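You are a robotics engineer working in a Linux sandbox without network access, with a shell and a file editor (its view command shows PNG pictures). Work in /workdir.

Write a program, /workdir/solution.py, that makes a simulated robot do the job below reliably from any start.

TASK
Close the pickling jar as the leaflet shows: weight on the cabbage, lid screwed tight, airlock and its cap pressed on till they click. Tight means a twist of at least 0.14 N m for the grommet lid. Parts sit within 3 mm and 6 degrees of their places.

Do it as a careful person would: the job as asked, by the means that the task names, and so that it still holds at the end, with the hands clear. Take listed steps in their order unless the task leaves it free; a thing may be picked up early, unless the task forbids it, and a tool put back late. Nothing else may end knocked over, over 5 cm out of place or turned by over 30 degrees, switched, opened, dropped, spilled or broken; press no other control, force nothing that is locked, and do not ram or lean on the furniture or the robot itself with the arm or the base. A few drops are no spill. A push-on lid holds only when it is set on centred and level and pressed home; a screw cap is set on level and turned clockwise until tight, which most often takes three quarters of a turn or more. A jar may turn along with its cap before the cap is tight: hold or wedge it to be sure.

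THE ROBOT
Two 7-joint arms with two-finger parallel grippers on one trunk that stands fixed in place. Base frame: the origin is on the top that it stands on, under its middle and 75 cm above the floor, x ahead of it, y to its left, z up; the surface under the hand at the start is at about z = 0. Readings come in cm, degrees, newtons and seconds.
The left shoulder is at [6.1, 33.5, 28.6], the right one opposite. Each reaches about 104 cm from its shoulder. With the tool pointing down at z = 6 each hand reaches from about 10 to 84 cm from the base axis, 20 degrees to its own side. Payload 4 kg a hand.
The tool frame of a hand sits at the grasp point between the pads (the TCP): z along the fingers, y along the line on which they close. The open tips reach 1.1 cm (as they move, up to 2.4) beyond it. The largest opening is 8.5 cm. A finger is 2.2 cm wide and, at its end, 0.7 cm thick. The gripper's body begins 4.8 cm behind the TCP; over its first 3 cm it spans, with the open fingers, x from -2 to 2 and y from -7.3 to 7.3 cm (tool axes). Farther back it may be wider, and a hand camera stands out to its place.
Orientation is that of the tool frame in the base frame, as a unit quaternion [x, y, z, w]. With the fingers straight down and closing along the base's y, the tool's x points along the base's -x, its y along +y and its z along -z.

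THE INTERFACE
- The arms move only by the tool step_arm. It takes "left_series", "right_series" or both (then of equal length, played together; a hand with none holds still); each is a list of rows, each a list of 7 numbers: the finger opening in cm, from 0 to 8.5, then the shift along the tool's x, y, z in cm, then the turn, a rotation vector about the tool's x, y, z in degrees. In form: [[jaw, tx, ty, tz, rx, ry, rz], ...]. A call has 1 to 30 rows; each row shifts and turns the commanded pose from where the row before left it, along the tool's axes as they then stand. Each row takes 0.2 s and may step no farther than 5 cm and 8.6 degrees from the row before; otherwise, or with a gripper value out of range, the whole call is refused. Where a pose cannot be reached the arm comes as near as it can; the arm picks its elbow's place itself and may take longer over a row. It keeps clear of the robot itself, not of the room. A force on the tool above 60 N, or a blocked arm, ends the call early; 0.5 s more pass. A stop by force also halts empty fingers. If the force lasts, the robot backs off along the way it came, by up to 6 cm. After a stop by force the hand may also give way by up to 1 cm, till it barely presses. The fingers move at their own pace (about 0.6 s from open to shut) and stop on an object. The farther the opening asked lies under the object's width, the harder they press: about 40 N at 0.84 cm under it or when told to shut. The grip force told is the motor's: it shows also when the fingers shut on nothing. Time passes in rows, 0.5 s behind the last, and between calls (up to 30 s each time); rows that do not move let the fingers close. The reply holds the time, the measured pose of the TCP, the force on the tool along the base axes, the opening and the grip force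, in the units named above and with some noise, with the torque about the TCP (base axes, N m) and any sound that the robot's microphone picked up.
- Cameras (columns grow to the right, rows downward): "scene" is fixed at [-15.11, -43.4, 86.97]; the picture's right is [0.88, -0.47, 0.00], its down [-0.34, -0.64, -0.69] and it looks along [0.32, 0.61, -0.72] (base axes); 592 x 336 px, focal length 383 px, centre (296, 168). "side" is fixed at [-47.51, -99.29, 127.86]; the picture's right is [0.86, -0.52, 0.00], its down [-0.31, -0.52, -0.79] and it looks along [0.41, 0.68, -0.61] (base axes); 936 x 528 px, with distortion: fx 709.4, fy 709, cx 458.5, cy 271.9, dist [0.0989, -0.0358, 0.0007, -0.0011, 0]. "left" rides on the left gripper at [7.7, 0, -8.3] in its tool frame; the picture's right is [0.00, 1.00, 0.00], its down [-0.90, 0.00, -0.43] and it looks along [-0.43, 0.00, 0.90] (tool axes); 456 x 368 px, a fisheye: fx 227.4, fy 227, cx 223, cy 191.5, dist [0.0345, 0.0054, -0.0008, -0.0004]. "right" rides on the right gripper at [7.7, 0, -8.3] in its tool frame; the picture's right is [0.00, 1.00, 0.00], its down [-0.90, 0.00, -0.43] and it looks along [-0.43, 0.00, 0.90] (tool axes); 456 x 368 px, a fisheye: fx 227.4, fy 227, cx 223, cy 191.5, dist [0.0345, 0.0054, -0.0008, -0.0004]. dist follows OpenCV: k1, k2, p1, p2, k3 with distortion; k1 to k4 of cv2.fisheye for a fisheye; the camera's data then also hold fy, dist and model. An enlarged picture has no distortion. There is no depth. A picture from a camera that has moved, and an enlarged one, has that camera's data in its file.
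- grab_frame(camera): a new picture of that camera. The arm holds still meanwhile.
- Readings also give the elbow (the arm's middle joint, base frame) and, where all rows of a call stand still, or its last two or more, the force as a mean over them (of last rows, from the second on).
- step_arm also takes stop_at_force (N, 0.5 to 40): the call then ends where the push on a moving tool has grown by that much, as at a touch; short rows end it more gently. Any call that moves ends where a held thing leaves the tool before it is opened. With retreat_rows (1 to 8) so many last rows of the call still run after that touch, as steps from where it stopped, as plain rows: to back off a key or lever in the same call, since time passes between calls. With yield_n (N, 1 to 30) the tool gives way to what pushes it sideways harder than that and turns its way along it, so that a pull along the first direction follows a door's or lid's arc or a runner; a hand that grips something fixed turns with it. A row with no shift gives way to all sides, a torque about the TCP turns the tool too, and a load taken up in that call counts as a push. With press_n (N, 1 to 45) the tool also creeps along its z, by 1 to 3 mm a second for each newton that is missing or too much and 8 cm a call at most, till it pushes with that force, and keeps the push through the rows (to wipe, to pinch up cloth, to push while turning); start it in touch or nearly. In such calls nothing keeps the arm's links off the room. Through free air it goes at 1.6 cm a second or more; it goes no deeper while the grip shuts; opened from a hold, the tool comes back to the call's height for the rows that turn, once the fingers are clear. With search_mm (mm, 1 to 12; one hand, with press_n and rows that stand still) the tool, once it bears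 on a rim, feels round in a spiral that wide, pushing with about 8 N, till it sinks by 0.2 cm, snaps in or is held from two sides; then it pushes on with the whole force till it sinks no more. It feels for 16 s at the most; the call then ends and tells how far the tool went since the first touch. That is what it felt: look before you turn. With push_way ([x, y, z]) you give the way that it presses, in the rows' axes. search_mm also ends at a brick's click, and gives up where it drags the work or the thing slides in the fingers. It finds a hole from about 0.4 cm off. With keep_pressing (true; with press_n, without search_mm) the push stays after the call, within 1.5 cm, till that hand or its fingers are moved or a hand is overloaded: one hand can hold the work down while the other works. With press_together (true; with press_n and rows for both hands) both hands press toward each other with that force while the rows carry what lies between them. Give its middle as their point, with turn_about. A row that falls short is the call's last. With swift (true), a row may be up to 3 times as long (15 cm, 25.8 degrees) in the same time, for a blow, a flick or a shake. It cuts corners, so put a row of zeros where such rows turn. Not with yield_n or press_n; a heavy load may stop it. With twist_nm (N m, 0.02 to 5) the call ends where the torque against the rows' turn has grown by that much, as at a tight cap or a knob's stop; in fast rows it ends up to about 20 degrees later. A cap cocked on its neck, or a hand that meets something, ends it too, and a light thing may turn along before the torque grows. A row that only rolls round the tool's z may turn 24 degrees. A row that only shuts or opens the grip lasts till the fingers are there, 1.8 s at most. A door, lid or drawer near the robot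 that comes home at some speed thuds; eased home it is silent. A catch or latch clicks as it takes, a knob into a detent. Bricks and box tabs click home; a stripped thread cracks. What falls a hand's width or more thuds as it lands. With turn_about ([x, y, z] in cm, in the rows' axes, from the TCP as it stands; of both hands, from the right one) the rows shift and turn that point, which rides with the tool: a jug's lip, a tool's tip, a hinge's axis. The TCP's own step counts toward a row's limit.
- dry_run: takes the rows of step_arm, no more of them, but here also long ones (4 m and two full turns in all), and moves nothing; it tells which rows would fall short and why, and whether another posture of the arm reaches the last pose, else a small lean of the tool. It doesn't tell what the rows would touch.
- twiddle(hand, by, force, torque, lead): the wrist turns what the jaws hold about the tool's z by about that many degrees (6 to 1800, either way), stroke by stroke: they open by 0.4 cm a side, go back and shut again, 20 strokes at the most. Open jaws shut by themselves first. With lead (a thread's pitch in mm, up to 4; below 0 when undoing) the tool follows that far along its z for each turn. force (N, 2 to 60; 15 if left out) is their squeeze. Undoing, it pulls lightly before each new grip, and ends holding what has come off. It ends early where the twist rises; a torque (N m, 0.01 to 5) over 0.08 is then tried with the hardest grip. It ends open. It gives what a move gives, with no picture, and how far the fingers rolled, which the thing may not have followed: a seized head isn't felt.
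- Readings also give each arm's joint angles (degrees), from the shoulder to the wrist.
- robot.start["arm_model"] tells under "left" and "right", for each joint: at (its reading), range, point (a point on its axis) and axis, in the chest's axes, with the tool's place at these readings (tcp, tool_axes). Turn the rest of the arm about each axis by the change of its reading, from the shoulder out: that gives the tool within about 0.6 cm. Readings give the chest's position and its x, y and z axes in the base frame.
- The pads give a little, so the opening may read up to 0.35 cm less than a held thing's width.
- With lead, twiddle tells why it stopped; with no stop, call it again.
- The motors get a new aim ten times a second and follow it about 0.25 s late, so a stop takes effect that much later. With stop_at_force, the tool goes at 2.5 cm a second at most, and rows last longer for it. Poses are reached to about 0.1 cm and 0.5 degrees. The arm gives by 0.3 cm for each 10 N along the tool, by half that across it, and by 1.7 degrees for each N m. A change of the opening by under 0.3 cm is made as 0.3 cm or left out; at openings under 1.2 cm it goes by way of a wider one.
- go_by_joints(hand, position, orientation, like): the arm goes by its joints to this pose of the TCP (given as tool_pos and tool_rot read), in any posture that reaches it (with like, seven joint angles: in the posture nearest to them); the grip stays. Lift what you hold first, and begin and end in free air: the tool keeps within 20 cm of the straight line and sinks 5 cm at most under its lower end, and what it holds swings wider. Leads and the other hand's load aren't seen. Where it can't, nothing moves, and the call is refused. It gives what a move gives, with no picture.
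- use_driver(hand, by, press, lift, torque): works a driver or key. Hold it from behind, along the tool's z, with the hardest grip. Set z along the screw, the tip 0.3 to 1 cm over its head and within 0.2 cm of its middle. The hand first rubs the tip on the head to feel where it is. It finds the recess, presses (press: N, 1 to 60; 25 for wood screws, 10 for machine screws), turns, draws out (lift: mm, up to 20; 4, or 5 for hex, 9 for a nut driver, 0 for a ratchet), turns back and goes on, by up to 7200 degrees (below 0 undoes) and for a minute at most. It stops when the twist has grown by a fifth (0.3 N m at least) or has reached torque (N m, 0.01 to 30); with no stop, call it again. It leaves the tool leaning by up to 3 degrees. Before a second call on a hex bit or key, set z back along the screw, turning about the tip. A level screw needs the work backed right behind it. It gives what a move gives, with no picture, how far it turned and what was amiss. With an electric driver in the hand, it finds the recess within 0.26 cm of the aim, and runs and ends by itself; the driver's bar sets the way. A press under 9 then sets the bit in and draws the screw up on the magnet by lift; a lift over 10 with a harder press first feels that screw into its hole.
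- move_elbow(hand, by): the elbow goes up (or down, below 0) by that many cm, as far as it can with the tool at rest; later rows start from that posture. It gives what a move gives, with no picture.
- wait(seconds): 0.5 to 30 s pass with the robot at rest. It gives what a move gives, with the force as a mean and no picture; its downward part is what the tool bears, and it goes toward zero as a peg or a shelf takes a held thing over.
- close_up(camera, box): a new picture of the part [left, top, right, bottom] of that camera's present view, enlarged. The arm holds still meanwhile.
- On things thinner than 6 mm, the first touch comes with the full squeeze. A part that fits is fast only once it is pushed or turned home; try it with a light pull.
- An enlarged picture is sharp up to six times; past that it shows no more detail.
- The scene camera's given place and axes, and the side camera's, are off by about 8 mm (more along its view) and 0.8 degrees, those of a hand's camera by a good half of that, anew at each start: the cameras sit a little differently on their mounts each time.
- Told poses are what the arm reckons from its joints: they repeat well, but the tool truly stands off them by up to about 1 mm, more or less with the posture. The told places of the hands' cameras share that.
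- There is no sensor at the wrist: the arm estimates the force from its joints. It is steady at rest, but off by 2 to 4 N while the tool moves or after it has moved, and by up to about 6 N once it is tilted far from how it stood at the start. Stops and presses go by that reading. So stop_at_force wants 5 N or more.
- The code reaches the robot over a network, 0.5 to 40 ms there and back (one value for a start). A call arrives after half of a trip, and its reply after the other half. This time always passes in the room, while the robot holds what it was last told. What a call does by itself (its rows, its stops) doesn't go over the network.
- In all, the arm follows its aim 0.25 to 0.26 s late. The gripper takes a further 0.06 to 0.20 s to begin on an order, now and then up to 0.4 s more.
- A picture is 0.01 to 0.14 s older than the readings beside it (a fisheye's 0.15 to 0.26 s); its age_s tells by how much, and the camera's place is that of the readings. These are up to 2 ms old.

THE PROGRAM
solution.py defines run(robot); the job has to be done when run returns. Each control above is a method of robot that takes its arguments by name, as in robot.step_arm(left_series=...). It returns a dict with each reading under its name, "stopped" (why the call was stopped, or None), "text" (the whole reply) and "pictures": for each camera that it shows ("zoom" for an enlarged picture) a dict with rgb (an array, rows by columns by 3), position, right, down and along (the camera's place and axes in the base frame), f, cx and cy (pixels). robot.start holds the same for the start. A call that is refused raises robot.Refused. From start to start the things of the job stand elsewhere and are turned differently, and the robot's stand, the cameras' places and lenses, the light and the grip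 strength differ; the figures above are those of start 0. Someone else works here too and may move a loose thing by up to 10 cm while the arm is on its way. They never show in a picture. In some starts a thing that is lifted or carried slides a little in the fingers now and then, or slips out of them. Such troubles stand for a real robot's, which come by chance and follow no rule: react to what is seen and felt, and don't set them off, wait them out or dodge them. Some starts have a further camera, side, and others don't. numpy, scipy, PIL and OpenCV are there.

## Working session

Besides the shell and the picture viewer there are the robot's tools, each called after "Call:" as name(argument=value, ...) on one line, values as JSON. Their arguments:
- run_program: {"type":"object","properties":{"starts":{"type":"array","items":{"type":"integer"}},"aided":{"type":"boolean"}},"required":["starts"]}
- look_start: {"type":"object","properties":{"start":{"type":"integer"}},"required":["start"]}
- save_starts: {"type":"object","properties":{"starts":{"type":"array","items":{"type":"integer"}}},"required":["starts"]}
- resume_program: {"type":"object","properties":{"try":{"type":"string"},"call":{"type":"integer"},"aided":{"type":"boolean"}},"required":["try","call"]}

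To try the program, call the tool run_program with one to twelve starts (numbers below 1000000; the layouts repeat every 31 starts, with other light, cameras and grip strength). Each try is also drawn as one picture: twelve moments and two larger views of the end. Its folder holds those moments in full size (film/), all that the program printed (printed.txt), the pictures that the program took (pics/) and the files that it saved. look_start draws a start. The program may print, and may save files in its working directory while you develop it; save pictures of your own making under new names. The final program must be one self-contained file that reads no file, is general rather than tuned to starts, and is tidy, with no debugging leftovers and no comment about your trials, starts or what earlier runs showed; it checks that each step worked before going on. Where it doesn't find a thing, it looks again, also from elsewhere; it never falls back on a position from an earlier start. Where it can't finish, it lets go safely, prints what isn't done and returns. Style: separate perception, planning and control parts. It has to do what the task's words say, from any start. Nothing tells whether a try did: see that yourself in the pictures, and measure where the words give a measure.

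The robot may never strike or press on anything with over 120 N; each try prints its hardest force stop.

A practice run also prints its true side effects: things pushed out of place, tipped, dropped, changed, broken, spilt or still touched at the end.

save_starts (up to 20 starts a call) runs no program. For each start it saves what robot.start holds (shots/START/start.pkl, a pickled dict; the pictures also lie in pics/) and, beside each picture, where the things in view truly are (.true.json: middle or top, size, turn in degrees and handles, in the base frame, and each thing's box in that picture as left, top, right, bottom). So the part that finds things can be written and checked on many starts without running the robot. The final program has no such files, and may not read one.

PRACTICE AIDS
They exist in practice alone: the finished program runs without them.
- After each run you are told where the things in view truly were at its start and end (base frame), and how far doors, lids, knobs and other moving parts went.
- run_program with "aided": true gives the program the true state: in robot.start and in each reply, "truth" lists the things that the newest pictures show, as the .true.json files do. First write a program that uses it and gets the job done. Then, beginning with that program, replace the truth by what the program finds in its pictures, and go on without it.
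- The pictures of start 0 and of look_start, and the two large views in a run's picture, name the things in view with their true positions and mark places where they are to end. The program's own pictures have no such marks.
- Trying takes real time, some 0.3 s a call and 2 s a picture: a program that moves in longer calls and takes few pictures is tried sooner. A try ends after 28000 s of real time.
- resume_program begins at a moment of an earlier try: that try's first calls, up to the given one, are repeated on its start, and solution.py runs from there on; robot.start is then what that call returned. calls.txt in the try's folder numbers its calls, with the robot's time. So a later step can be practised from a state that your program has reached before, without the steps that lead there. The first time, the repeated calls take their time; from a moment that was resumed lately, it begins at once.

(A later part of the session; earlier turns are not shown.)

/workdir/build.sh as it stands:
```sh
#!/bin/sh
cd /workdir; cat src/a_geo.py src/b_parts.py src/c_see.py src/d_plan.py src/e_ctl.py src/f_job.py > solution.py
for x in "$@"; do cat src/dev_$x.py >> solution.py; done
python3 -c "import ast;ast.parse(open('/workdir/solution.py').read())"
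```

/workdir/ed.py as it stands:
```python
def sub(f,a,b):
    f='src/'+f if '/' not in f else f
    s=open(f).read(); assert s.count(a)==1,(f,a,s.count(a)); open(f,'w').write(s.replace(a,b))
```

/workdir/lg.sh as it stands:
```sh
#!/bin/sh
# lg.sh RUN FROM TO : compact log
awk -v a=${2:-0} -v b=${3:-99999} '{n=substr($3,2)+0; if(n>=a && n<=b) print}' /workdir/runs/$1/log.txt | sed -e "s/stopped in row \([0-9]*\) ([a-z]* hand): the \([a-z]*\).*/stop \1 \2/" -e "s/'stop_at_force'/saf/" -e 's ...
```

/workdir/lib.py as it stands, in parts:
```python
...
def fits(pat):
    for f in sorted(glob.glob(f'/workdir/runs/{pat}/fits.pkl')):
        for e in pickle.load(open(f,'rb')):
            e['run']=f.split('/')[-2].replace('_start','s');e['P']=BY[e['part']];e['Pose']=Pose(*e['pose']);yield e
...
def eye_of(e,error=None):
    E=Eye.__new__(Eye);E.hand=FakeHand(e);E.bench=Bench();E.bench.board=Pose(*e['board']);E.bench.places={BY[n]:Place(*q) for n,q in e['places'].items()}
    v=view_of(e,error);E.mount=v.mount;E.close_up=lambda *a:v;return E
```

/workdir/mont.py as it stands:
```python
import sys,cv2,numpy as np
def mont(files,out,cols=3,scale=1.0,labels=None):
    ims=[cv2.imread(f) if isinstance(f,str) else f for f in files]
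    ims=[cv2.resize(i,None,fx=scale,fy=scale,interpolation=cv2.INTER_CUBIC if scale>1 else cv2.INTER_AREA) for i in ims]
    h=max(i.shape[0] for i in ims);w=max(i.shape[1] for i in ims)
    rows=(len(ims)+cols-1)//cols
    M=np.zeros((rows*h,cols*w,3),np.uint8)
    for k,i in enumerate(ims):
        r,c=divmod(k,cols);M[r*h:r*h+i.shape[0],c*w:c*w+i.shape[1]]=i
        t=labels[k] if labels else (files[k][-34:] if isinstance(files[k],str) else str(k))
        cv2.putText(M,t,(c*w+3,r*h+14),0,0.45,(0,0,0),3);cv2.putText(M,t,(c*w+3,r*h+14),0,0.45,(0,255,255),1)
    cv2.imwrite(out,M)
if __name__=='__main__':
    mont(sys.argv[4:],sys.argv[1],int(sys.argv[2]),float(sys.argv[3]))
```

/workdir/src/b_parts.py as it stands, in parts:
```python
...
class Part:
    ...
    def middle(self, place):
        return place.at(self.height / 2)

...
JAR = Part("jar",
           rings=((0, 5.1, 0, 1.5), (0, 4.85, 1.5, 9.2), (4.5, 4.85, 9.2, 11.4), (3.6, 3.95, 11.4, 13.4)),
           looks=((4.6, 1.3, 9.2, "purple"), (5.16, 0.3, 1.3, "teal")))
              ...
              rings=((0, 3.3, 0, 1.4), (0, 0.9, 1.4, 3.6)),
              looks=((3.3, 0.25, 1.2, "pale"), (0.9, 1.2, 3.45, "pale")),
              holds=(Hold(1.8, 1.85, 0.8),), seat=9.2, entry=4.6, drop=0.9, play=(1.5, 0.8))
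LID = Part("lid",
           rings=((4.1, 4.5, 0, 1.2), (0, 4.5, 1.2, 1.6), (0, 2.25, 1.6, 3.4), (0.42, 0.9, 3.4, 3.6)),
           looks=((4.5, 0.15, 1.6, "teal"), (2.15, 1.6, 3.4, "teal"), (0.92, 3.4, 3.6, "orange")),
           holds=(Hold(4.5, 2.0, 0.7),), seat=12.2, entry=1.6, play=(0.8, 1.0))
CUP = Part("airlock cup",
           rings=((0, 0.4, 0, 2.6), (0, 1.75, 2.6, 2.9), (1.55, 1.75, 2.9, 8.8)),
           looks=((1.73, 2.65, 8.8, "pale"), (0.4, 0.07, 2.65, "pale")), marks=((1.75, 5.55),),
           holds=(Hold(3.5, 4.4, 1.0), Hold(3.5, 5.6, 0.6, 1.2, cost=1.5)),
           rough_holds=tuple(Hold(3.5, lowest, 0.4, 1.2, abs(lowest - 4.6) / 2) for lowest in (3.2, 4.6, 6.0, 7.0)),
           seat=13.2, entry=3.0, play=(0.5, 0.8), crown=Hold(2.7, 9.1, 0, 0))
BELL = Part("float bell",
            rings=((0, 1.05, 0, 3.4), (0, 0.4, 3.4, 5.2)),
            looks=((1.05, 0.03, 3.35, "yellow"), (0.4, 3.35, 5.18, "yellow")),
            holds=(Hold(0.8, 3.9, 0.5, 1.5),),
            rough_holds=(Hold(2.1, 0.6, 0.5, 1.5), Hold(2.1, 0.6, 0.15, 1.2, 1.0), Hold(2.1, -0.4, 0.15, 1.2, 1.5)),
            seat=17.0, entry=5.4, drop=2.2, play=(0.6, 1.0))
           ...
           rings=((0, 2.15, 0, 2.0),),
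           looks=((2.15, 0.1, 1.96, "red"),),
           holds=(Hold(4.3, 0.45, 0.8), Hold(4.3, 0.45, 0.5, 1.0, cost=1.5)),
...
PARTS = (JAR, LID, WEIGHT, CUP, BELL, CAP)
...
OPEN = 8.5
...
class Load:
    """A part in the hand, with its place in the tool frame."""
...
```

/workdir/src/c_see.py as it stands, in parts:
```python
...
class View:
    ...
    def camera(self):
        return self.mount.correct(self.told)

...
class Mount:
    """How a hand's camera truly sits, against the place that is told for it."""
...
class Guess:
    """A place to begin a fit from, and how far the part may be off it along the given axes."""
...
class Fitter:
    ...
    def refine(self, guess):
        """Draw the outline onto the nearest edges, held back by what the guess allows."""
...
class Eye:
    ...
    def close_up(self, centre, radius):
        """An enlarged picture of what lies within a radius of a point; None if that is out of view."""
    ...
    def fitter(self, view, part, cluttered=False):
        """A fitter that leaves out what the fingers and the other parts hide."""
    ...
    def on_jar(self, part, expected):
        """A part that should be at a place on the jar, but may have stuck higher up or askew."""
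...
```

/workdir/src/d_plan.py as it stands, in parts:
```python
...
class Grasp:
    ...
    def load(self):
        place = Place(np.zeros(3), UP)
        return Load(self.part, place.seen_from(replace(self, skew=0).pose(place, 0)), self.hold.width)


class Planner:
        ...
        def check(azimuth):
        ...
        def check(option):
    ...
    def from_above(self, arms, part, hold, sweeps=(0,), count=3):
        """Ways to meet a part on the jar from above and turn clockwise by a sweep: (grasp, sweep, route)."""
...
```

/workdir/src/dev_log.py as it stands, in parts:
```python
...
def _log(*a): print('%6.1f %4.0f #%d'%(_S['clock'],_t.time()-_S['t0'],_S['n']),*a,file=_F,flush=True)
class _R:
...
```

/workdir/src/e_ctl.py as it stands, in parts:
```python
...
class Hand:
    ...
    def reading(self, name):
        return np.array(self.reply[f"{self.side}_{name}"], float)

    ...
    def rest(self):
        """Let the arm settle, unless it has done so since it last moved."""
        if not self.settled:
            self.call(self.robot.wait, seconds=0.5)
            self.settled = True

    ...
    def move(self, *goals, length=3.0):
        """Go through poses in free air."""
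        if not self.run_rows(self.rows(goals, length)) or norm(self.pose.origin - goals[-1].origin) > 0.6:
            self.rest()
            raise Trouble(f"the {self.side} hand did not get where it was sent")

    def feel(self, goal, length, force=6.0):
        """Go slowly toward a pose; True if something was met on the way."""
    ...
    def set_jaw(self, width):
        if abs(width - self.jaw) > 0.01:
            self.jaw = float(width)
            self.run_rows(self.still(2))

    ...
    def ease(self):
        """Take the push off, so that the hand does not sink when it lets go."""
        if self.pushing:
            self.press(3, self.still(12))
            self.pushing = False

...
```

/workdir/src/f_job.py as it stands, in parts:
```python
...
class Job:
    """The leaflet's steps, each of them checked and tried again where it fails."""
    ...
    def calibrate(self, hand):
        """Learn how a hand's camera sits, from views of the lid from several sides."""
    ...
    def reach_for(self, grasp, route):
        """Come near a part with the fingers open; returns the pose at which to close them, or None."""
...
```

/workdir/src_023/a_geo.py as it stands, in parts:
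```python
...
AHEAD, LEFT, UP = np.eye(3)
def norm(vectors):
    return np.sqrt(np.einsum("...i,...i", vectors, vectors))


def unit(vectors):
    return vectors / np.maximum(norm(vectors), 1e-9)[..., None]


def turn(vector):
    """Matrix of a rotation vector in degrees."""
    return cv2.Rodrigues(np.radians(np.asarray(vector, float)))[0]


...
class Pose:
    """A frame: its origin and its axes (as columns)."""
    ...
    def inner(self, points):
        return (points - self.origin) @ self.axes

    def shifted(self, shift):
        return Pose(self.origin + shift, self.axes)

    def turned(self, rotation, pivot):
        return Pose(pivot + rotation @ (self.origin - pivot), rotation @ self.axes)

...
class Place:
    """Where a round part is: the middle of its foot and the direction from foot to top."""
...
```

```bash
cd /workdir && for s in 3 45 47 11; do echo "=== $s"; ./lg.sh 026_start$s 0 9999 170 | grep -E "TROUBLE|checked (w|f)|let go (w|f)|fit held (float|weight)|RECENTRE|PRESS|rakes|MOVED|END|pickups (float|air)" ; done; ./lg.sh 026_start12 269 285 150; ./lg.sh 026_start12 209 233 190
```

```text
=== 3
 121.1 125 #73 fit held weight q1.00 s0.93 [ 28.91 -17.87 7.08] t1.1 err [ 0.04 0.03 -0.12] true tilt 1 r [33, 16, 0, 133, 0, 32, -63]
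 128.8 136 #81 fit held weight q0.97 s0.88 [22.01 1.89 16.51] t0.5 err [ 0.01 0.01 -0.09] true tilt 1 offjar [ 0. -0.1] r [52, 18, -18, 106, 7, 57, -53]
 133.5 142 #84 let go weight off -0.08
 143.2 152 #93 checked weight [ 0.06 -0.14 0. ]
 279.9 364 #171 pickups airlock cup deliveries 2s [('right', 3.5, 81, 0, 7.4), ('right', 3.5, 81, 0, 7.7), ('right', 3.5, 90, 0, 7.8)]
 372.4 513 #216 PRESS_HOME
 412.0 557 #238 pickups float bell deliveries 1s [('right', 0.8, 0, 0, 4.4), ('right', 0.8, 0, 0, 4.4), ('right', 0.8, 0, 0, 4.5)]
 432.4 577 #252 fit held float bell q1.00 s0.94 [ 21.38 -13.44 7.01] t1.0 err [0.05 0. 0.01] true tilt 0 r [48, 10, -5, 136, 2, 35, 56]
 439.5 587 #260 fit held float bell q1.00 s0.91 [22.22 1.9 25.05] t0.7 err [-0. 0.03 -0.05] true tilt 1 offjar [ 0.1 -0.1] r [58, 11, -9, 94, 2, 75, 13]
 444.1 594 #263 let go float bell off 1.25
 452.2 603 #272 checked float bell [-0.01 -0.04 0. ]
 504.6 689 #311 END
=== 45
 157.4 155 #86 TROUBLE the fingers did not close on the weight
 167.0 169 #100 TROUBLE the weight is not where it was
 197.4 199 #120 fit held weight q1.00 s0.85 [ 26.15 -10.91 7.03] t1.1 err [-0.09 -0.01 -0.07] true tilt 0 r [41, 19, -2, 127, -6, 36, 122]
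 205.0 211 #128 fit held weight q0.98 s0.85 [21.96 1.97 16.41] t0.4 err [-0.02 0.06 -0.09] true tilt 1 offjar [ 0. -0.1] r [61, 14, -1, 111, -5, 51, 41]
 209.7 218 #131 let go weight off 0.06
 221.4 230 #140 checked weight [-0.01 -0.06 0. ]
 361.6 422 #218 pickups airlock cup deliveries 2s []
 361.6 432 #218 pickups airlock cup set_downs 10s [('right', 3.5, 73, 28, 10.7), ('right', 3.5, 73, 0, 11.4), ('right', 3.5, 81, 0, 11.4)]
 414.6 488 #242 pickups airlock cup deliveries 3s [('right', 3.5, 55, 0, 4.8), ('right', 3.5, 65, 0, 5.3), ('right', 3.5, 65, 0, 5.6)]
 478.2 567 #281 PRESS_HOME
 517.3 616 #303 pickups float bell deliveries 3s [('right', 0.8, 90, 0, 10.1), ('right', 0.8, 81, 0, 10.4), ('right', 0.8, -90, 0, 10.4)]
 517.3 621 #303 pickups float bell set_downs 5s [('right', 2.1, 73, 0, 6.6), ('right', 2.1, 73, 0, 6.8), ('right', 2.1, -73, 0, 6.9)]
 572.5 684 #328 pickups float bell deliveries 2s [('right', 0.8, -73, 0, 8.9), ('right', 0.8, -81, 0, 9.0), ('right', 0.8, 81, 0, 9.1)]
 599.5 709 #342 fit held float bell q1.00 s0.92 [ 25.45 -11.68 7.91] t88.6 err [-0.05 0.02 -0.13] true tilt 89 r [30, 30, -2, 113, -9, 51, 154]
 619.9 738 #358 fit held float bell q0.98 s0.78 [21.99 2.48 24.99] t0.6 err [-0.2 0.26 -0.01] true tilt 0 offjar [0.2 0. ] r [14, 24, 0, 126, -68, 83, -29]
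 624.4 743 #360 let go float bell off 1.33
 634.3 753 #369 checked float bell [ 0.13 -0.11 0. ]
 682.8 815 #409 END
=== 47
 135.0 131 #74 fit held weight q1.00 s0.85 [ 31.93 -25.26 7.1 ] t0.6 err [-0.06 0.03 -0.1 ] true tilt 0 r [16, 15, 0, 134, 0, 31, -56]
 143.2 143 #82 fit held weight q0.98 s0.87 [ 22.1 -11.74 16.45] t0.2 err [ 0.01 -0.04 -0.05] true tilt 1 offjar [0. 0.] r [36, 3, -18, 124, 2, 53, -95]
 147.9 150 #85 let go weight off -0.01
 160.1 162 #94 checked weight [ 0.07 -0.08 0. ]
 297.3 354 #172 pickups airlock cup deliveries 3s [('right', 3.5, 73, 0, 6.5), ('right', 3.5, -73, 0, 7.1), ('right', 3.5, -73, 0, 7.4)]
 397.0 477 #228 PRESS_HOME
 433.5 516 #250 pickups float bell deliveries 1s []
 433.5 529 #250 pickups float bell set_downs 13s [('left', 2.1, 107, 0, 11.9), ('left', 2.1, 107, 15, 12.0), ('left', 2.1, 107, 28, 13.3)]
 562.0 648 #304 pickups float bell deliveries 3s [('right', 0.8, -65, 0, 8.2), ('right', 0.8, 65, 0, 8.4), ('right', 0.8, -65, 0, 8.5)]
 595.2 678 #319 fit held float bell q1.00 s0.93 [30.88 4.31 7.93] t89.2 err [ 0.08 -0.07 -0.13] true tilt 90 r [88, 31, 9, 118, 41, 34, -116]
 604.4 692 #327 fit held float bell q1.00 s0.80 [ 22.32 -11.6 24.96] t0.1 err [-0.09 -0. -0.04] true tilt 0 offjar [ 0.2 -0.1] r [24, 17, 40, 126, -47, 99, -21]
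 608.7 698 #330 let go float bell off 1.37
 617.3 710 #339 checked float bell [ 0.17 -0.17 0. ]
 681.6 817 #379 PRESS_HOME
 716.9 855 #400 END
=== 11
 140.5 144 #78 fit held weight q0.98 s0.87 [ 30.44 -49.3 7.04] t0.4 err [-0.05 0.01 -0.06] true tilt 0 r [-35, 17, -1, 130, 0, 33, 114]
 149.2 158 #86 fit held weight q0.97 s0.84 [ 26.85 -32.98 16.4 ] t0.3 err [-0.04 0.02 -0.1 ] true tilt 1 offjar [-0.1 0. ] r [-21, -6, -18, 132, -3, 54, 165]
 153.9 165 #89 let go weight off -0.10
 165.6 177 #98 checked weight [-0.06 0.08 0. ]
 299.9 369 #176 pickups airlock cup deliveries 3s [('left', 3.5, 99, 0, 10.4), ('right', 3.5, 99, 0, 10.7), ('right', 3.5, 99, 0, 11.0)]
 299.9 375 #176 pickups airlock cup set_downs 5s [('right', 3.5, -107, 0, 7.0), ('right', 3.5, -99, 0, 7.5), ('right', 3.5, 99, 0, 7.7)]
 349.4 428 #200 pickups airlock cup deliveries 2s [('right', 3.5, 90, 0, 8.3), ('right', 3.5, 90, 0, 8.6), ('right', 3.5, 90, 0, 8.9)]
 424.8 518 #241 pickups float bell deliveries 1s []
 424.8 525 #241 pickups float bell set_downs 7s []
 424.8 528 #241 rakes 3s [('left', 8.5, array([ 11.18, -29.34, 2.7 ]), array([ 11.18, -22.94, 2.7 ]), 1.7), ('right', 8.5, array([ 11.38, -29.13, 2.75]), array([ 11.38, -
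 526.3 617 #288 pickups float bell deliveries 1s [('left', 0.8, -107, 0, 16.0)]
 557.1 647 #303 fit held float bell q1.00 s0.94 [ 17.92 -23.85 6.78] t91.3 err [-0.01 -0.13 0.02] true tilt 90 l [72, 50, -2, 74, -18, 59, -77]
 570.0 667 #312 fit held float bell q1.00 s0.92 [ 26.88 -33. 25.12] t0.8 err [ 0.01 -0.08 0.12] true tilt 2 offjar [0. 0.1] l [25, 73, -40, 85, -89, 70, -23]
 573.8 672 #314 let go float bell off 1.98
 585.8 684 #323 checked float bell [-0.12 0.01 0. ]
 603.4 701 #331 TROUBLE the vent cap is not quite where it was seen
 659.0 776 #368 END
 473.6 602 #269 fit see lid q1.00 s0.93 [22.09 -2.98 13.31] t0.1 err [ 0.09 -0.08 0.01] true tilt 0 offjar [0. 0.] r [62, 12, 9, 102, -2, 67, 129]
 475.1 604 #270 move err [ 0.01 0.08 -0. ]
 475.8 605 #271 move err [-0.03 -0.04 0.01]
 476.8 607 #273 fit held float bell q1.00 s0.91 [22.05 -3.09 25. ] t0.8 err [ 0.05 -0.05 -0. ] true tilt 1 offjar [ 0. -0.1] r [66, 6, 5, 99, -1, 76, 
 476.8 608 #274 fit see lid q1.00 s0.82 [22.04 -2.96 13.33] t0.2 err [ 0.04 -0.06 0.03] true tilt 0 offjar [0. 0.] r [66, 6, 5, 99, -1, 76, 119]
 477.9 610 #275 move err [-0.01 0. -0.09]
 481.2 614 #276 step 14 {saf: 6.0} [22.23, -2.98, 25.87] F [0.1, -0.8, 0.4] T 0.16 w 0.81 
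 481.2 614 #276 let go float bell off 1.39
 494.7 625 #284 fit see lid q1.00 s0.84 [22.09 -3.01 13.32] t0.3 err [ 0.09 -0.1 0.02] true tilt 0 offjar [0. 0.] r [65, 2, 3, 98, 0, 80, -17]
 494.7 626 #285 fit see float bell q0.99 s0.86 [22.24 -3.08 18.12] t0.1 err [ 0.04 -0.07 0.02] true tilt 0 offjar [ 0.2 -0.1] r [65, 2, 3, 98, 0, 80, 
 494.7 626 #285 checked float bell [ 0.15 -0.07 0. ]
 494.7 626 #285 STEP vent cap
 494.7 628 #285 pickups vent cap deliveries 1s [('right', 4.3, -15, 0, 3.0), ('right', 4.3, -15, 0, 3.1), ('right', 4.3, -15, 0, 3.1)]
 351.2 442 #209 fit held airlock cup q1.00 s0.90 [28.6 8.29 8.71] t90.4 err [ 0.04 -0.11 -0.12] true tilt 91 r [63, 41, -2, 87, 1, 52, 24]
 351.2 443 #209 viewpoint lid 0.0s None
 357.6 451 #211 move err [ 0.02 0.01 -0.04]
 358.7 453 #213 fit see lid q1.00 s0.91 [22.04 -2.99 13.32] t0.1 err [ 0.04 -0.09 0.02] true tilt 0 offjar [0. 0.] r [84, 8, 18, 101, -3, 71, -111]
 374.2 473 #215 swing with load True
 374.2 474 #216 REFUSED go_by_joints it found no way there; nothing moved
 374.2 474 #217 REFUSED go_by_joints it found no way there; nothing moved
 377.9 479 #218 swing with load True
 377.9 480 #219 REFUSED go_by_joints it found no way there; nothing moved
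 377.9 480 #219 swing with load False
 377.9 480 #219 swing with load False
 377.9 480 #219 swing with load False
 377.9 480 #219 enter failed [22.72 -4.21 24.39]
 377.9 480 #219 TROUBLE the arm cannot bring the airlock cup to the jar
 377.9 480 #219 viewpoint lid 0.0s None
 390.6 498 #220 swing with load True
 392.4 501 #222 move err [ 0.01 0.02 -0.05]
 393.4 503 #224 fit see lid q1.00 s0.92 [22.05 -2.99 13.33] t0.1 err [ 0.05 -0.09 0.03] true tilt 0 offjar [0. 0.] r [68, 8, -2, 101, 1, 71, -115]
 394.5 504 #226 REFUSED go_by_joints it found no way there; nothing moved
 400.6 512 #227 swing with load True
 406.0 519 #228 swing with load True
 406.0 519 #228 swing with load True
 408.8 523 #230 move err [-0.05 0.08 0.04]
 409.5 524 #231 move err [0.02 0.01 0.04]
 410.6 527 #233 fit held airlock cup q0.93 s0.83 [22.13 -3.07 18.7 ] t6.7 err [ 0.06 0.07 -0.13] true tilt 7 offjar [ 0.3 -0.7] r [2, 50, -1, 130, 117, -90, 0]
```

```bash
cd /workdir && cat lib.py && ./lg.sh 026_start3 199 238 150 | grep -v "move err" | cut -c1-150
```

```text
import os
os.environ['OMP_NUM_THREADS']=os.environ['OPENBLAS_NUM_THREADS']='1'
exec(compile(''.join(open('/workdir/src/'+f).read() for f in('a_geo.py','b_parts.py','c_see.py','d_plan.py')),'all','exec'))
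from dview import load
from mont import mont
import time,sys,pickle,re
np.set_printoptions(precision=2,suppress=True,linewidth=170)
NAMES={JAR:'pickling jar',WEIGHT:'pickle weight',LID:'grommet lid',CUP:'airlock cup',BELL:'float bell',CAP:'vent cap'}
BYNAME={n:p for p,n in NAMES.items()}
nothing=lambda p:np.zeros(len(p),bool)
def draw(view,part,place,covered=nothing,size=456):
    e=visible_edges(part,place,view.camera.origin,covered);im=view.rgb[...,::-1].astype(np.uint8).copy()
    for p,t in zip(view.project(e.points),e.tints): cv2.circle(im,(int(p[0]*16),int(p[1]*16)),18,(255,0,0) if t=='shade' else (0,255,0),-1,cv2.LINE_AA,4)
    return im
import glob
BY={p.name:p for p in PARTS}
def fits(pat):
    for f in sorted(glob.glob(f'/workdir/runs/{pat}/fits.pkl')):
        for e in pickle.load(open(f,'rb')):
            e['run']=f.split('/')[-2].replace('_start','s');e['P']=BY[e['part']];e['Pose']=Pose(*e['pose']);yield e
def view_of(e,error=None):
    m=Mount();m.error=e['error'] if error is None else error;m.known=e['known'];o,A=e['told']
    return View(dict(rgb=cv2.imdecode(e['rgb'],1),position=o,right=A[:,0],down=A[:,1],along=A[:,2],f=e['focal'][0],fy=e['focal'][1],cx=e['centre'][0]+.5,cy=e['centre'][1]+.5),m)
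class FakeHand:
    def __init__(s,e):
        s.side=e['side'];s.pose=e['Pose'];s.width=e['width'];l=e['load'];s.load=l and Load(BY[l[0]],Place(l[1],l[2]),l[3])
def eye_of(e,error=None):
    E=Eye.__new__(Eye);E.hand=FakeHand(e);E.bench=Bench();E.bench.board=Pose(*e['board']);E.bench.places={BY[n]:Place(*q) for n,q in e['places'].items()}
    v=view_of(e,error);E.mount=v.mount;E.close_up=lambda *a:v;return E
 324.9 423 #199 fit see lid q1.00 s0.90 [22.16 2.02 13.32] t0.0 err [0.06 0.02 0.02] true tilt 0 offjar [0. 0.] r [11, 38, -2, 128, 110, -84, -13]
 328.1 428 #201 step 26 {saf: 6.0} [22.95, 0.46, 23.92] F [1.0, 0.3, 4.5] T 0.02 w 3.4 ['stop 7 force
 329.4 431 #202 step 21 {saf: 6.0} [22.99, 0.49, 23.85] F [1.4, -1.1, 3.9] T -0.14 w 3.4 ['stop 4 force
 348.1 477 #203 step 3 {'press_n': 10, 'search_mm': 3} [23.05, 0.34, 21.57] F [-0.9, 6.5, 12.3] T -0.06 w 3.35 ['the right tool went since the first t
 349.8 481 #204 step 6 {'press_n': 12} [23.04, 0.31, 21.57] F [-1.3, 6.6, 11.6] T -0.02 w 3.35 
 351.6 486 #205 step 6 {'press_n': 18} [23.04, 0.34, 21.52] F [-1.8, 6.4, 18.4] T 0.07 w 3.35 
 353.3 490 #206 step 6 {'press_n': 24} [23.06, 0.3, 21.49] F [-1.7, 5.9, 23.5] T 0.02 w 3.35 
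 353.3 490 #206 let go airlock cup off -0.04
 356.2 498 #207 step 12 {'press_n': 3} [23.15, 0.23, 21.62] F [-2.4, 3.6, 2.5] T -0.18 w 3.35 
 372.4 512 #215 fit see lid q1.00 s0.84 [22.15 1.93 13.32] t0.3 err [0.06 0.04 0.02] true tilt 0 offjar [0. 0.] r [63, 9, -4, 94, 1, 77, -22]
 372.4 513 #216 fit see airlock cup q1.00 s0.92 [22.1 1.89 14.34] t0.2 err [ 0. -0.09 -0.06] true tilt 0 offjar [0. 0.1] r [63, 9, -4, 94, 1, 77, -22]
 372.4 513 #216 checked airlock cup [-0.05 -0.04 0. ]
 372.4 513 #216 PRESS_HOME
 372.4 513 #216 from_above 0s [('right', 0, 0, 0.3), ('right', 0, 0, 0.4), ('right', 0, 0, 0.6)]
 385.3 524 #223 fit see lid q1.00 s0.91 [22.15 1.92 13.31] t0.1 err [0.05 0.02 0.01] true tilt 0 offjar [0. 0.] r [56, 17, -3, 96, 1, 68, 121]
 392.4 530 #226 step 22 {saf: 6.0} [22.21, 1.95, 25.63] F [0.5, 0.7, 2.0] T -0.07 w 2.73 ['stop 22 force
 393.6 533 #227 step 3 {saf: 6.0} [22.22, 1.94, 25.63] F [0.7, 1.0, 1.6] T -0.08 w 2.73 ['stop 3 force
 395.4 536 #228 step 6 {'press_n': 20} [22.3, 2.02, 25.56] F [-0.3, -1.4, 20.0] T -0.1 w 2.75 
 397.1 540 #229 step 6 {'press_n': 30} [22.26, 2.03, 25.45] F [-2.1, -4.3, 30.7] T 0.02 w 2.81 ['heard: snap']
 400.2 546 #230 step 12 {'press_n': 3} [22.22, 1.95, 25.51] F [0.6, 1.5, 2.8] T -0.02 w 2.67 
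 412.0 556 #237 fit see lid q1.00 s0.83 [22.18 1.93 13.32] t0.3 err [ 0.09 -0.06 0.02] true tilt 0 offjar [0. 0.] r [67, 9, 1, 94, 0, 78, -21]
 412.0 556 #238 fit see airlock cup q1.00 s0.95 [22.16 1.91 14.34] t0.3 err [ 0.06 -0.06 0.04] true tilt 0 offjar [0. 0.] r [67, 9, 1, 94, 0, 78, -21]
 412.0 556 #238 checked airlock cup [-0.02 -0.02 0. ]
 412.0 556 #238 STEP float bell
 412.0 557 #238 pickups float bell deliveries 1s [('right', 0.8, 0, 0, 4.4), ('right', 0.8, 0, 0, 4.4), ('right', 0.8, 0, 0, 4.5)]
```

```bash
cd /workdir && cat > t15.py <<'E'
from lib import *
import collections
rows=[]
for e in itertools.chain(fits('026*'),fits('023*'),fits('02[45]*')):
    if not e['known'] or not e['truth'] or e['fit'][2]<.93 or e['P'] is JAR: continue
    E=eye_of(e);v=E.close_up();P=e['P']
    pl=Place(*e['fit'][:2]);f=E.fitter(v,P,e['tag']=='held').refine(Guess(pl,np.eye(3),(3,3,3),(1,1,1)))
    if f.quality<.93: continue
    c=v.camera;m=c.inner(P.middle(f.place));t=c.inner(np.array(e['truth']['centre'],float));d=m-t;r=unit(t)
    if norm(d)>.6: continue
    rows.append((e['run'],e['side'],e['tag'],P.name,norm(t),d@r,*(d-r*(d@r))[:2],norm(t)/v.focal[0],f.place.tilt))
pickle.dump(rows,open('v/t15.pkl','wb'))
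g=collections.defaultdict(list)
for r in rows: g[r[2],r[3],int(r[4]//8*8)].append(r[4:])
np.set_printoptions(precision=3)
for k in sorted(g): a=np.array(g[k]);print(k,len(a),a.mean(0)[:5],a.std(0)[1:4])
g=collections.defaultdict(list)
for r in rows:
    if r[2]=='held': g[r[0],r[1]].append(r[4:])
for k in sorted(g): a=np.array(g[k]);print(k,len(a),a.mean(0)[:4],a.std(0)[1:4])
E
time python3 t15.py
```

```text
('held', 'airlock cup', 8) 14 [13.403  0.055  0.006  0.012  0.037] [0.059 0.038 0.039]
('held', 'float bell', 8) 16 [13.212  0.074  0.032 -0.041  0.022] [0.126 0.051 0.05 ]
('held', 'lid', 8) 25 [13.287  0.108 -0.003 -0.048  0.036] [0.039 0.054 0.039]
('held', 'vent cap', 8) 16 [12.606  0.135 -0.006 -0.044  0.02 ] [0.088 0.031 0.045]
('held', 'weight', 8) 22 [13.403  0.061 -0.01  -0.06   0.028] [0.045 0.054 0.038]
('see', 'airlock cup', 16) 35 [21.034 -0.035 -0.007  0.012  0.04 ] [0.11  0.058 0.046]
('see', 'airlock cup', 24) 2 [26.429 -0.034 -0.015 -0.051  0.046] [0.021 0.013 0.006]
('see', 'airlock cup', 48) 9 [51.623  0.074  0.023  0.017  0.074] [0.29  0.091 0.032]
('see', 'airlock cup', 56) 3 [59.864  0.116 -0.036 -0.156  0.082] [0.069 0.069 0.057]
('see', 'float bell', 16) 29 [21.052  0.005  0.015  0.012  0.027] [0.16  0.075 0.076]
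('see', 'float bell', 24) 4 [25.028 -0.061  0.013 -0.051  0.028] [0.176 0.04  0.08 ]
('see', 'float bell', 40) 1 [47.685 -0.348  0.01  -0.047  0.047] [0. 0. 0.]
('see', 'float bell', 48) 10 [51.529 -0.128  0.043  0.006  0.05 ] [0.183 0.104 0.07 ]
('see', 'lid', 8) 4 [15.444  0.076 -0.011 -0.038  0.036] [0.015 0.069 0.02 ]
('see', 'lid', 16) 112 [20.806  0.02  -0.001  0.01   0.041] [0.042 0.054 0.05 ]
('see', 'lid', 24) 37 [27.679 -0.011 -0.004 -0.019  0.037] [0.04  0.077 0.041]
('see', 'lid', 48) 12 [50.584 -0.17  -0.028 -0.027  0.047] [0.042 0.078 0.034]
('see', 'vent cap', 8) 3 [14.564  0.123 -0.005 -0.05   0.022] [0.07  0.028 0.035]
('see', 'vent cap', 16) 23 [20.419  0.037  0.013  0.     0.024] [0.049 0.065 0.034]
('see', 'vent cap', 48) 11 [51.854 -0.268  0.052  0.015  0.052] [0.136 0.075 0.098]
('see', 'weight', 16) 32 [20.4   -0.006 -0.005 -0.007  0.03 ] [0.047 0.046 0.043]
('see', 'weight', 48) 14 [51.975 -0.123  0.053 -0.035  0.041] [0.097 0.071 0.08 ]
('023s3', 'right') 5 [13.082  0.082  0.028 -0.015] [0.04  0.027 0.023]
('023s44', 'right') 5 [12.186  0.142 -0.02  -0.017] [0.075 0.036 0.025]
('023s45', 'right') 7 [13.99   0.071 -0.03  -0.087] [0.106 0.042 0.047]
('023s47', 'right') 5 [13.011  0.116  0.01  -0.049] [0.035 0.021 0.004]
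('023s8', 'right') 9 [12.871  0.063 -0.014 -0.052] [0.056 0.028 0.05 ]
('023s9', 'left') 2 [14.236 -0.079  0.085 -0.083] [0.026 0.002 0.012]
('023s9', 'right') 6 [12.828  0.099 -0.016 -0.042] [0.042 0.029 0.025]
('026s11', 'left') 2 [10.445  0.083  0.093  0.033] [0.065 0.049 0.012]
('026s11', 'right') 7 [12.866  0.124 -0.033 -0.045] [0.067 0.048 0.04 ]
('026s12', 'right') 9 [13.354  0.101  0.053 -0.02 ] [0.073 0.05  0.044]
('026s15', 'right') 8 [13.282  0.094 -0.053 -0.006] [0.049 0.042 0.053]
('026s3', 'right') 10 [13.724  0.076  0.002 -0.042] [0.05  0.025 0.033]
('026s45', 'right') 8 [13.949  0.107  0.008 -0.074] [0.117 0.041 0.053]
('026s47', 'right') 10 [13.09   0.063  0.027 -0.032] [0.091 0.026 0.039]
real	0m44.203s
user	0m41.255s
sys	0m2.651s
```

```bash
cd /workdir && python3 - <<'E'
import ed
ed.sub('b_parts.py','looks=((4.5, 0.15, 1.6, "teal"), (2.15, 1.6, 3.4, "teal")','looks=((4.533, 0.15, 1.6, "teal"), (2.165, 1.6, 3.4, "teal")')
ed.sub('b_parts.py','looks=((3.3, 0.25, 1.2, "pale")','looks=((3.32, 0.25, 1.2, "pale")')
ed.sub('b_parts.py','looks=((2.15, 0.1, 1.96, "red"),)','looks=((2.168, 0.1, 1.96, "red"),)')
E
cat > t15.py <<'E'
from lib import *
import collections
rows=[];ALL=collections.defaultdict(list)
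for e in itertools.chain(fits('026*'),fits('023*'),fits('02[45]*')): ALL[e['run'],e['side']].append(e)
ERR={}
for key,es in ALL.items():
  S=[]
  for e in es:
    if e['P'] is LID and not e['known'] and e['tag']=='see' and e['fit'][2]>.7:
        E=eye_of(e);v=E.close_up();pl=Place(*e['fit'][:2])
        if norm(v.camera.inner(pl.foot))>42: continue
        f=E.fitter(v,LID).refine(Guess(pl,np.eye(3),(3,3,3),(.7,.7,1)));S.append((v.told,v.camera.inner(LID.middle(f.place))));tr=e['truth']['centre'][2]
  if len(S)<5: continue
  m=Mount();ms=m.calibrate(S[-7:],*((2.9,.02) if tr<5 else (tr,.2)));ERR[key]=m.error;print(key,len(S),m.error,m.error-es[-1]['error'],ms.max().round(2))
  for e in es:
    if not e['known'] or not e['truth'] or e['fit'][2]<.93 or e['P'] is JAR: continue
    E=eye_of(e,m.error);v=E.close_up();P=e['P']
    pl=Place(*e['fit'][:2]);f=E.fitter(v,P,e['tag']=='held').refine(Guess(pl,np.eye(3),(3,3,3),(1,1,1)))
    if f.quality<.93: continue
    c=v.camera;mm=c.inner(P.middle(f.place));t=c.inner(np.array(e['truth']['centre'],float));d=mm-t;r=unit(t)
    if norm(d)>.6: continue
    rows.append((e['run'],e['side'],e['tag'],P.name,norm(t),d@r,*(d-r*(d@r))[:2],norm(t)/v.focal[0],f.place.tilt))
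pickle.dump(ERR,open('v/err.pkl','wb'))
g=collections.defaultdict(list)
for r in rows: g[r[2],r[3],int(r[4]//8*8)].append(r[4:])
np.set_printoptions(precision=3)
for k in sorted(g): a=np.array(g[k]);print(k,len(a),a.mean(0)[:5],a.std(0)[1:4])
E
time python3 t15.py
```

```text
('026s11', 'right') 5 [ 0.15 -0.36  0.22  0.16  0.   -0.15] [ 0.    0.01 -0.17 -0.12  0.   -0.01] 0.02
('026s11', 'left') 5 [-0.24 -0.31  0.58  0.   -0.06  0.18] [-0.02  0.01 -0.07  0.   -0.    0.07] 0.04
('026s12', 'right') 5 [ 0.43  0.02 -0.28 -0.14  0.35  0.03] [ 0.02  0.03 -0.14 -0.01 -0.03 -0.02] 0.04
('026s15', 'right') 5 [ 0.13  0.08 -0.47 -0.13  0.41 -0.02] [ 0.04  0.05 -0.14  0.03 -0.01 -0.02] 0.07
('026s3', 'right') 5 [ 0.56 -0.02 -0.29  0.04 -0.09  0.56] [ 0.02  0.03 -0.14 -0.01 -0.02 -0.03] 0.03
('026s45', 'right') 5 [-0.18  0.46 -1.45  0.05 -0.24  0.3 ] [-0.    0.04 -0.15  0.   -0.    0.  ] 0.03
('026s47', 'right') 5 [-0.66 -0.35 -0.15  0.01 -0.3   0.31] [ 0.    0.03 -0.14 -0.01 -0.01 -0.  ] 0.03
('026s47', 'left') 5 [-0.08  0.34  0.87 -0.58  0.04 -0.26] [-0.   -0.02 -0.08 -0.04 -0.    0.02] 0.03
('023s3', 'right') 5 [ 0.55 -0.03 -0.29  0.04 -0.06  0.6 ] [ 0.02  0.03 -0.14 -0.01 -0.03 -0.03] 0.03
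('023s44', 'right') 5 [-0.13 -0.08  0.62 -0.11  0.02  0.02] [ 0.01  0.04 -0.14 -0.   -0.02 -0.01] 0.03
('023s44', 'left') 5 [ 0.3  -0.02 -0.37 -0.2  -0.15  0.06] [ 0.   -0.   -0.1   0.02 -0.   -0.01] 0.02
('023s45', 'right') 5 [-0.23  0.48 -1.45  0.1  -0.18  0.44] [-0.    0.04 -0.15  0.   -0.    0.01] 0.03
('023s47', 'right') 5 [-0.65 -0.35 -0.15  0.01 -0.33  0.45] [ 0.    0.04 -0.14  0.01 -0.01 -0.  ] 0.05
('023s8', 'right') 5 [ 0.05  0.1   0.14 -0.21  0.09  0.04] [ 0.01  0.01 -0.16 -0.05 -0.02 -0.01] 0.02
('023s8', 'left') 5 [ 0.26  0.02  0.7   0.11 -0.07  0.18] [ 0.   -0.   -0.09  0.02 -0.   -0.01] 0.03
('023s9', 'right') 5 [-0.15  0.46  0.34  0.04 -0.46 -0.16] [ 0.    0.02 -0.17 -0.1  -0.01  0.  ] 0.03
('023s9', 'left') 5 [-0.1   0.37 -0.2   0.03 -0.02 -0.29] [-0.02 -0.04 -0.02 -0.06  0.02  0.08] 0.03
('held', 'airlock cup', 8) 14 [13.539 -0.081  0.015  0.08   0.037] [0.065 0.038 0.04 ]
('held', 'float bell', 8) 16 [13.332 -0.042  0.034 -0.011  0.022] [0.112 0.044 0.059]
('held', 'lid', 8) 25 [13.429  0.055  0.003  0.016  0.036] [0.043 0.052 0.04 ]
('held', 'vent cap', 8) 15 [12.688  0.068  0.001  0.026  0.021] [0.094 0.033 0.043]
('held', 'weight', 8) 22 [13.544 -0.001 -0.003 -0.001  0.029] [0.046 0.051 0.04 ]
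('see', 'airlock cup', 16) 33 [21.01  -0.178 -0.001  0.023  0.04 ] [0.112 0.057 0.047]
('see', 'airlock cup', 24) 4 [25.328 -0.242 -0.038 -0.033  0.041] [0.058 0.028 0.053]
('see', 'airlock cup', 48) 8 [51.216 -0.038  0.041 -0.023  0.071] [0.313 0.081 0.038]
('see', 'airlock cup', 56) 4 [58.997 -0.043  0.062 -0.085  0.086] [0.085 0.083 0.117]
('see', 'float bell', 16) 29 [21.188 -0.141  0.021  0.023  0.028] [0.166 0.074 0.068]
('see', 'float bell', 24) 4 [25.106 -0.136  0.012 -0.07   0.028] [0.14  0.037 0.084]
('see', 'float bell', 40) 1 [47.835 -0.502  0.033 -0.044  0.047] [0. 0. 0.]
('see', 'float bell', 48) 10 [51.664 -0.259  0.045 -0.022  0.05 ] [0.183 0.108 0.058]
('see', 'lid', 8) 3 [15.457  0.031 -0.029 -0.002  0.036] [0.011 0.069 0.016]
('see', 'lid', 16) 109 [20.928  0.026  0.     0.01   0.041] [0.031 0.052 0.049]
('see', 'lid', 24) 37 [27.821  0.049 -0.001 -0.012  0.037] [0.041 0.075 0.044]
('see', 'lid', 48) 12 [50.725  0.04   0.01  -0.019  0.047] [0.047 0.075 0.032]
('see', 'vent cap', 8) 3 [14.718  0.078 -0.002  0.002  0.023] [0.068 0.026 0.021]
('see', 'vent cap', 16) 23 [20.562  0.05   0.015  0.002  0.024] [0.057 0.063 0.035]
('see', 'vent cap', 48) 12 [52.161 -0.05   0.004 -0.011  0.053] [0.185 0.086 0.093]
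('see', 'weight', 16) 32 [20.553 -0.033 -0.003  0.01   0.03 ] [0.049 0.043 0.043]
('see', 'weight', 48) 14 [52.119  0.037  0.002 -0.019  0.042] [0.101 0.066 0.076]
real	0m49.447s
user	0m47.019s
sys	0m2.348s
```

```bash
cd /workdir && python3 - <<'E'
import ed
ed.sub('b_parts.py','looks=((1.73, 2.65, 8.8, "pale"), (0.4, 0.07, 2.65, "pale"))','looks=((1.745, 2.63, 8.83, "pale"), (0.41, 0.03, 2.63, "pale"))')
ed.sub('b_parts.py','looks=((1.05, 0.03, 3.35, "yellow"), (0.4, 3.35, 5.18, "yellow"))','looks=((1.055, 0.01, 3.36, "yellow"), (0.403, 3.36, 5.2, "yellow"))')
E
time python3 t15.py | grep -v "^('0"
```

```text
('held', 'airlock cup', 8) 14 [13.539  0.022  0.015  0.083  0.037] [0.061 0.039 0.038]
('held', 'float bell', 8) 16 [13.332  0.043  0.034 -0.011  0.022] [0.116 0.044 0.06 ]
('held', 'lid', 8) 25 [13.429  0.055  0.003  0.016  0.036] [0.043 0.052 0.04 ]
('held', 'vent cap', 8) 15 [12.688  0.068  0.001  0.026  0.021] [0.094 0.033 0.043]
('held', 'weight', 8) 22 [13.544 -0.001 -0.003 -0.001  0.029] [0.046 0.051 0.04 ]
('see', 'airlock cup', 16) 33 [21.01  -0.008 -0.001  0.023  0.04 ] [0.105 0.058 0.046]
('see', 'airlock cup', 24) 4 [25.328 -0.034 -0.037 -0.035  0.041] [0.069 0.029 0.056]
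('see', 'airlock cup', 48) 5 [51.109  0.173  0.058 -0.031  0.069] [0.18  0.08  0.034]
('see', 'airlock cup', 56) 4 [58.997  0.445  0.061 -0.088  0.086] [0.092 0.083 0.119]
('see', 'float bell', 16) 29 [21.188 -0.001  0.021  0.023  0.028] [0.167 0.074 0.069]
('see', 'float bell', 24) 4 [25.106  0.035  0.012 -0.071  0.028] [0.15  0.037 0.084]
('see', 'float bell', 40) 2 [47.864 -0.411 -0.024 -0.02   0.047] [0.14  0.056 0.024]
('see', 'float bell', 48) 10 [51.664  0.106  0.045 -0.021  0.05 ] [0.209 0.109 0.058]
('see', 'lid', 8) 3 [15.457  0.031 -0.029 -0.002  0.036] [0.011 0.069 0.016]
('see', 'lid', 16) 109 [20.928  0.026  0.     0.01   0.041] [0.031 0.052 0.049]
('see', 'lid', 24) 37 [27.821  0.049 -0.001 -0.012  0.037] [0.041 0.075 0.044]
('see', 'lid', 48) 12 [50.725  0.04   0.01  -0.019  0.047] [0.047 0.075 0.032]
('see', 'vent cap', 8) 3 [14.718  0.078 -0.002  0.002  0.023] [0.068 0.026 0.021]
('see', 'vent cap', 16) 23 [20.562  0.05   0.015  0.002  0.024] [0.057 0.063 0.035]
('see', 'vent cap', 48) 12 [52.161 -0.05   0.004 -0.011  0.053] [0.185 0.086 0.093]
('see', 'weight', 16) 32 [20.553 -0.033 -0.003  0.01   0.03 ] [0.049 0.043 0.043]
('see', 'weight', 48) 14 [52.119  0.037  0.002 -0.019  0.042] [0.101 0.066 0.076]
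real	0m43.714s
user	0m40.638s
sys	0m3.038s
```

```bash
cd /workdir && cat src/dev_x1.py; grep -n "" runs/026_start47/calls.txt | sed -n '335,342p' | cut -c1-160; ./lg.sh 026_start47 323 340 200; ls shots | tr '\n' ' '
```

```text
def run(robot):
    import pickle
    np.set_printoptions(precision=0,suppress=True,linewidth=200)
    now=robot.start
    class R:
        start={**pickle.load(open('/workdir/shots/3/start.pkl','rb')),**{k:v for k,v in now.items() if k!='pictures'}};Refused=robot.Refused
        def __getattr__(s,n): return getattr(robot,n)
    J=Job(R());b=J.bench;h=J.right;h.jaw=2.5;h.arm.joints=h.reading('joint angles')
    b.board=Pose(np.array([25.5,3,0.]),np.eye(3));b.places[JAR]=Place(np.array([22,2.2,1.1]),UP);b.places[LID]=b.places[JAR].raised(LID.seat)
    log=open('log.txt','w')
    def go(h,j):
        return h.swing(h.arm.forward(j)[0],j)
    print(h.pose.origin,h.width,h.arm.joints,file=log)
    for tilt in (-81,-90,-65,-55,55):
        load=Grasp(CUP,CUP.holds[1],tilt).load();h.go_home()
        for r in J.planner.deliveries(h.arm,load,2):
            h.go_home();j0=h.arm.joints.copy()
            clear=J.planner.swing_is_clear(h.arm,r.joints,4.5,load)
            ok=clear and h.swing(r.lead[0],r.joints);res=[]
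            if clear and not ok:
                for s in (.25,.5,.75,1):
                    res.append(go(h,j0+s*(r.joints-j0)))
            print(h.side,tilt,'%.1f'%r.cost,r.joints,r.lead[0].origin,'clear',clear,'ok',ok,res,'dev',h.arm.joints-r.joints,'follow',h.can_follow(r.lead+r.poses[1:]) if ok or res[-1:]==[True] else None,h.width,file=log,flush=True)
            if not h.go_home():
                j1=h.arm.joints.copy();print('   home refused',[go(h,j1+s*(j0-j1)) for s in (.25,.5,.75,1)],file=log,flush=True)
335:335 620.4 s step_arm
336:336 623.1 s go_by_joints
337:337 623.1 s dry_run
338:338 625.6 s step_arm
339:339 626.6 s wait
340:340 626.6 s close_up
341:341 628.1 s step_arm
342:342 628.8 s step_arm
 601.1 687 #323 fit see lid q1.00 s0.82 [ 22.25 -11.5 13.32] t0.2 err [ 0.04 -0. 0.02] true tilt 0 offjar [0. 0.] r [12, 26, 43, 116, -39, 109, -12]
 602.7 689 #324 move err [-0.03 0.11 0.04]
 603.4 690 #325 move err [ 0.05 -0.02 -0.08]
 604.4 692 #327 fit held float bell q1.00 s0.80 [ 22.32 -11.6 24.96] t0.1 err [-0.09 -0. -0.04] true tilt 0 offjar [ 0.2 -0.1] r [24, 17, 40, 126, -47, 99, -21]
 604.4 693 #328 fit see lid q1.00 s0.83 [ 22.21 -11.42 13.32] t0.2 err [0.02 0.07 0.02] true tilt 0 offjar [0. 0.] r [24, 17, 40, 126, -47, 99, -21]
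 605.4 694 #329 move err [-0.02 -0.07 -0.01]
 608.7 698 #330 step 14 {saf: 6.0} [23.22, -12.98, 25.5] F [-2.7, 2.1, 4.3] T -0.31 w 0.75 
 608.7 698 #330 let go float bell off 1.37
 617.3 709 #338 fit see lid q1.00 s0.82 [ 22.24 -11.47 13.31] t0.3 err [0.05 0.04 0.01] true tilt 0 offjar [0. 0.] r [52, -7, -1, 107, 0, 80, -8]
 617.3 710 #339 fit see float bell q0.99 s0.80 [ 22.41 -11.64 18.12] t0.2 err [0.02 0.07 0.02] true tilt 0 offjar [ 0.2 -0.2] r [52, -7, -1, 107, 0, 80, -8]
 617.3 710 #339 checked float bell [ 0.17 -0.17 0. ]
 617.3 710 #339 STEP vent cap
 617.3 711 #339 pickups vent cap deliveries 1s [('right', 4.3, -27, 0, 3.4), ('right', 4.3, -27, 0, 3.5), ('right', 4.3, -27, 0, 3.5)]
0 1 10 11 12 13 14 15 16 17 18 19 2 3 4 5 6 7 8 9 
```

Call:
save_starts(starts=[45,47])

```text
shots/45: start.pkl, pics/000_scene.true.json, pics/000_right.true.json, pics/000_left.true.json, pics/000_side.true.json
shots/47: start.pkl, pics/000_scene.true.json, pics/000_right.true.json, pics/000_left.true.json, pics/000_side.true.json
```

```bash
cd /workdir && cat > src/dev_res.py <<'E'

# ---- resume harness: rebuild a Job from a logged fit entry
def resumed(robot,start,runname,call):
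    import pickle
    now=robot.start;ERR=pickle.load(open('/workdir/v/err.pkl','rb'))
    class R:
        start={**pickle.load(open(f'/workdir/shots/{start_}/start.pkl','rb')),**{k:v for k,v in now.items() if k!='pictures'}} if 0 else None
        Refused=robot.Refused
        def __getattr__(s,n): return getattr(robot,n)
    R.start={**pickle.load(open(f'/workdir/shots/{start}/start.pkl','rb')),**{k:v for k,v in now.items() if k!='pictures'}}
    J=Job(_R(R()));_S['job']=J;BY={p.name:p for p in PARTS}
    es=[e for e in pickle.load(open(f'/workdir/runs/{runname}/fits.pkl','rb')) if e['n']<=call];e=es[-1]
    J.bench.board=Pose(*e['board']);J.places.update({BY[n]:Place(*q) for n,q in e['places'].items()});J.seated.update(BY[n] for n in e['seated'])
    for h in (J.right,J.left):
        h.jaw=round(h.width,1) if h.width<8.4 else OPEN;h.arm.joints=h.reading('joint angles');mine=[x for x in es if x['side']==h.side and x['known']]
        if mine: h.eye.mount.error=ERR.get((runname.replace('_start','s'),h.side),mine[-1]['error']);h.eye.mount.known=True
        h.parked=h.side!=e['side']
    if e['load']:
        h=J.right if e['side']=='right' else J.left;l=e['load'];h.load=Load(BY[l[0]],Place(l[1],l[2]),l[3]);h.jaw=max(l[3]-1,0)
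    return J
E
sed -i '/start_}/d' src/dev_res.py
cat > src/dev_x2.py <<'E'

def run(robot):
    try:
        J=resumed(robot,47,'026_start47',339);h=J.right
        J.check(h,BELL)
        for rep in range(2):
            g,_,route=J.planner.from_above(J.arms,CUP,CUP.crown,(90,))[0]
            pose=J.reach_for(g,route);axis=J.places[JAR].foot
            h.feel(pose.shifted(-0.8*UP),0.2);z=h.pose.origin[2];_log('touch',h.pose.origin,pose.origin,h.reading('wrist_force'))
            h.ease();
            for k in range(2):
                p=pose.turned(turn(-90*k*UP),axis);p=p.shifted((z+0.12-p.origin[2])*UP)
                if k: h.move(p.shifted(0.3*UP))
                for _ in range(2): h.move(p);h.rest();_log('at',h.pose.origin-p.origin,h.reading('wrist_force'))
                h.set_jaw(0);h.rest();_log('shut',h.width,h.pose.origin-p.origin,h.reading('wrist_force'))
                f=h.eye.on_jar(BELL,J.places[BELL])
                h.set_jaw(2.7);h.rest()
                f=h.eye.on_jar(BELL,J.places[BELL])
            h.move(h.pose.shifted(3*UP));h.way_out=None
            J.check(h,BELL)
            break
    except Exception:
        import traceback;_log('CRASH',traceback.format_exc())
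E
./build.sh log res x2
```

```text
(no output)
```

Call:
resume_program(try="026_start47", call=340, aided=true)

```text
start 47: the program ran to its end; ended at 679 s after 48 calls; force stops 0; side effects: none; picture: runs/028_start47/film.png
truly, at the start (base frame, cm): pickling jar middle [22.1, -11.7, 7.8], turned -90.0 degrees; pickle weight middle [32.1, -25.3, 2.9], turned 144.0 degrees; float bell middle [8.6, -23.3, 1.0], turned -90.0 degrees; grommet lid middle [24.9, 6.3, 2.9], turned -168.0 degrees; airlock cup middle [27.5, 25.7, 1.8], turned -81.0 degrees; vent cap middle [18.6, -30.9, 2.1], turned -21.0 degrees; bean jug middle [47.0, -42.1, 4.3], turned -90.0 degrees; pickling leaflet middle [53.5, -12.6, 13.3], turned -90.0 degrees; masa ball middle [50.1, 14.9, 3.3]; masa ball middle [59.1, 13.9, 3.3]; pastry board middle [57.0, 25.0, 0.8], turned 180.0 degrees; pastry dough middle [57.1, 29.0, 3.3]; pickling board middle [25.6, -10.6, 2.1], turned -90.0 degrees
truly, at the end (base frame, cm): pickling jar middle [22.2, -11.5, 7.8], turned -94.0 degrees; pickle weight middle [22.3, -11.6, 12.1], turned 140.0 degrees; float bell middle [22.4, -11.6, 20.7], turned -107.0 degrees; grommet lid middle [22.2, -11.5, 15.1], turned 8.0 degrees; airlock cup middle [22.2, -11.5, 18.7], turned 69.0 degrees; vent cap middle [18.6, -30.9, 2.1], turned -21.0 degrees; cherry stoner plunger middle [27.0, 64.0, 18.7], slid to -0.0 (shut 0.0, open 3.4); pickling board middle [25.6, -10.6, 2.1], turned -90.0 degrees; pickling leaflet middle [53.5, -12.6, 13.3], turned -90.0 degrees; nutcracker lever middle [40.8, 45.0, 19.6], turned to -95.0 degrees (shut -95.0, open 0.0)
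truly, parts that move: cherry stoner plunger slides from 0 (shut) to 34 (open) mm: -0 at the start, -0 to -0 on the way, -0 at the end; nutcracker lever turns from -95 (shut) to 0 (open) degrees: -95 at the start, -95 to -95 on the way, -95 at the end
```

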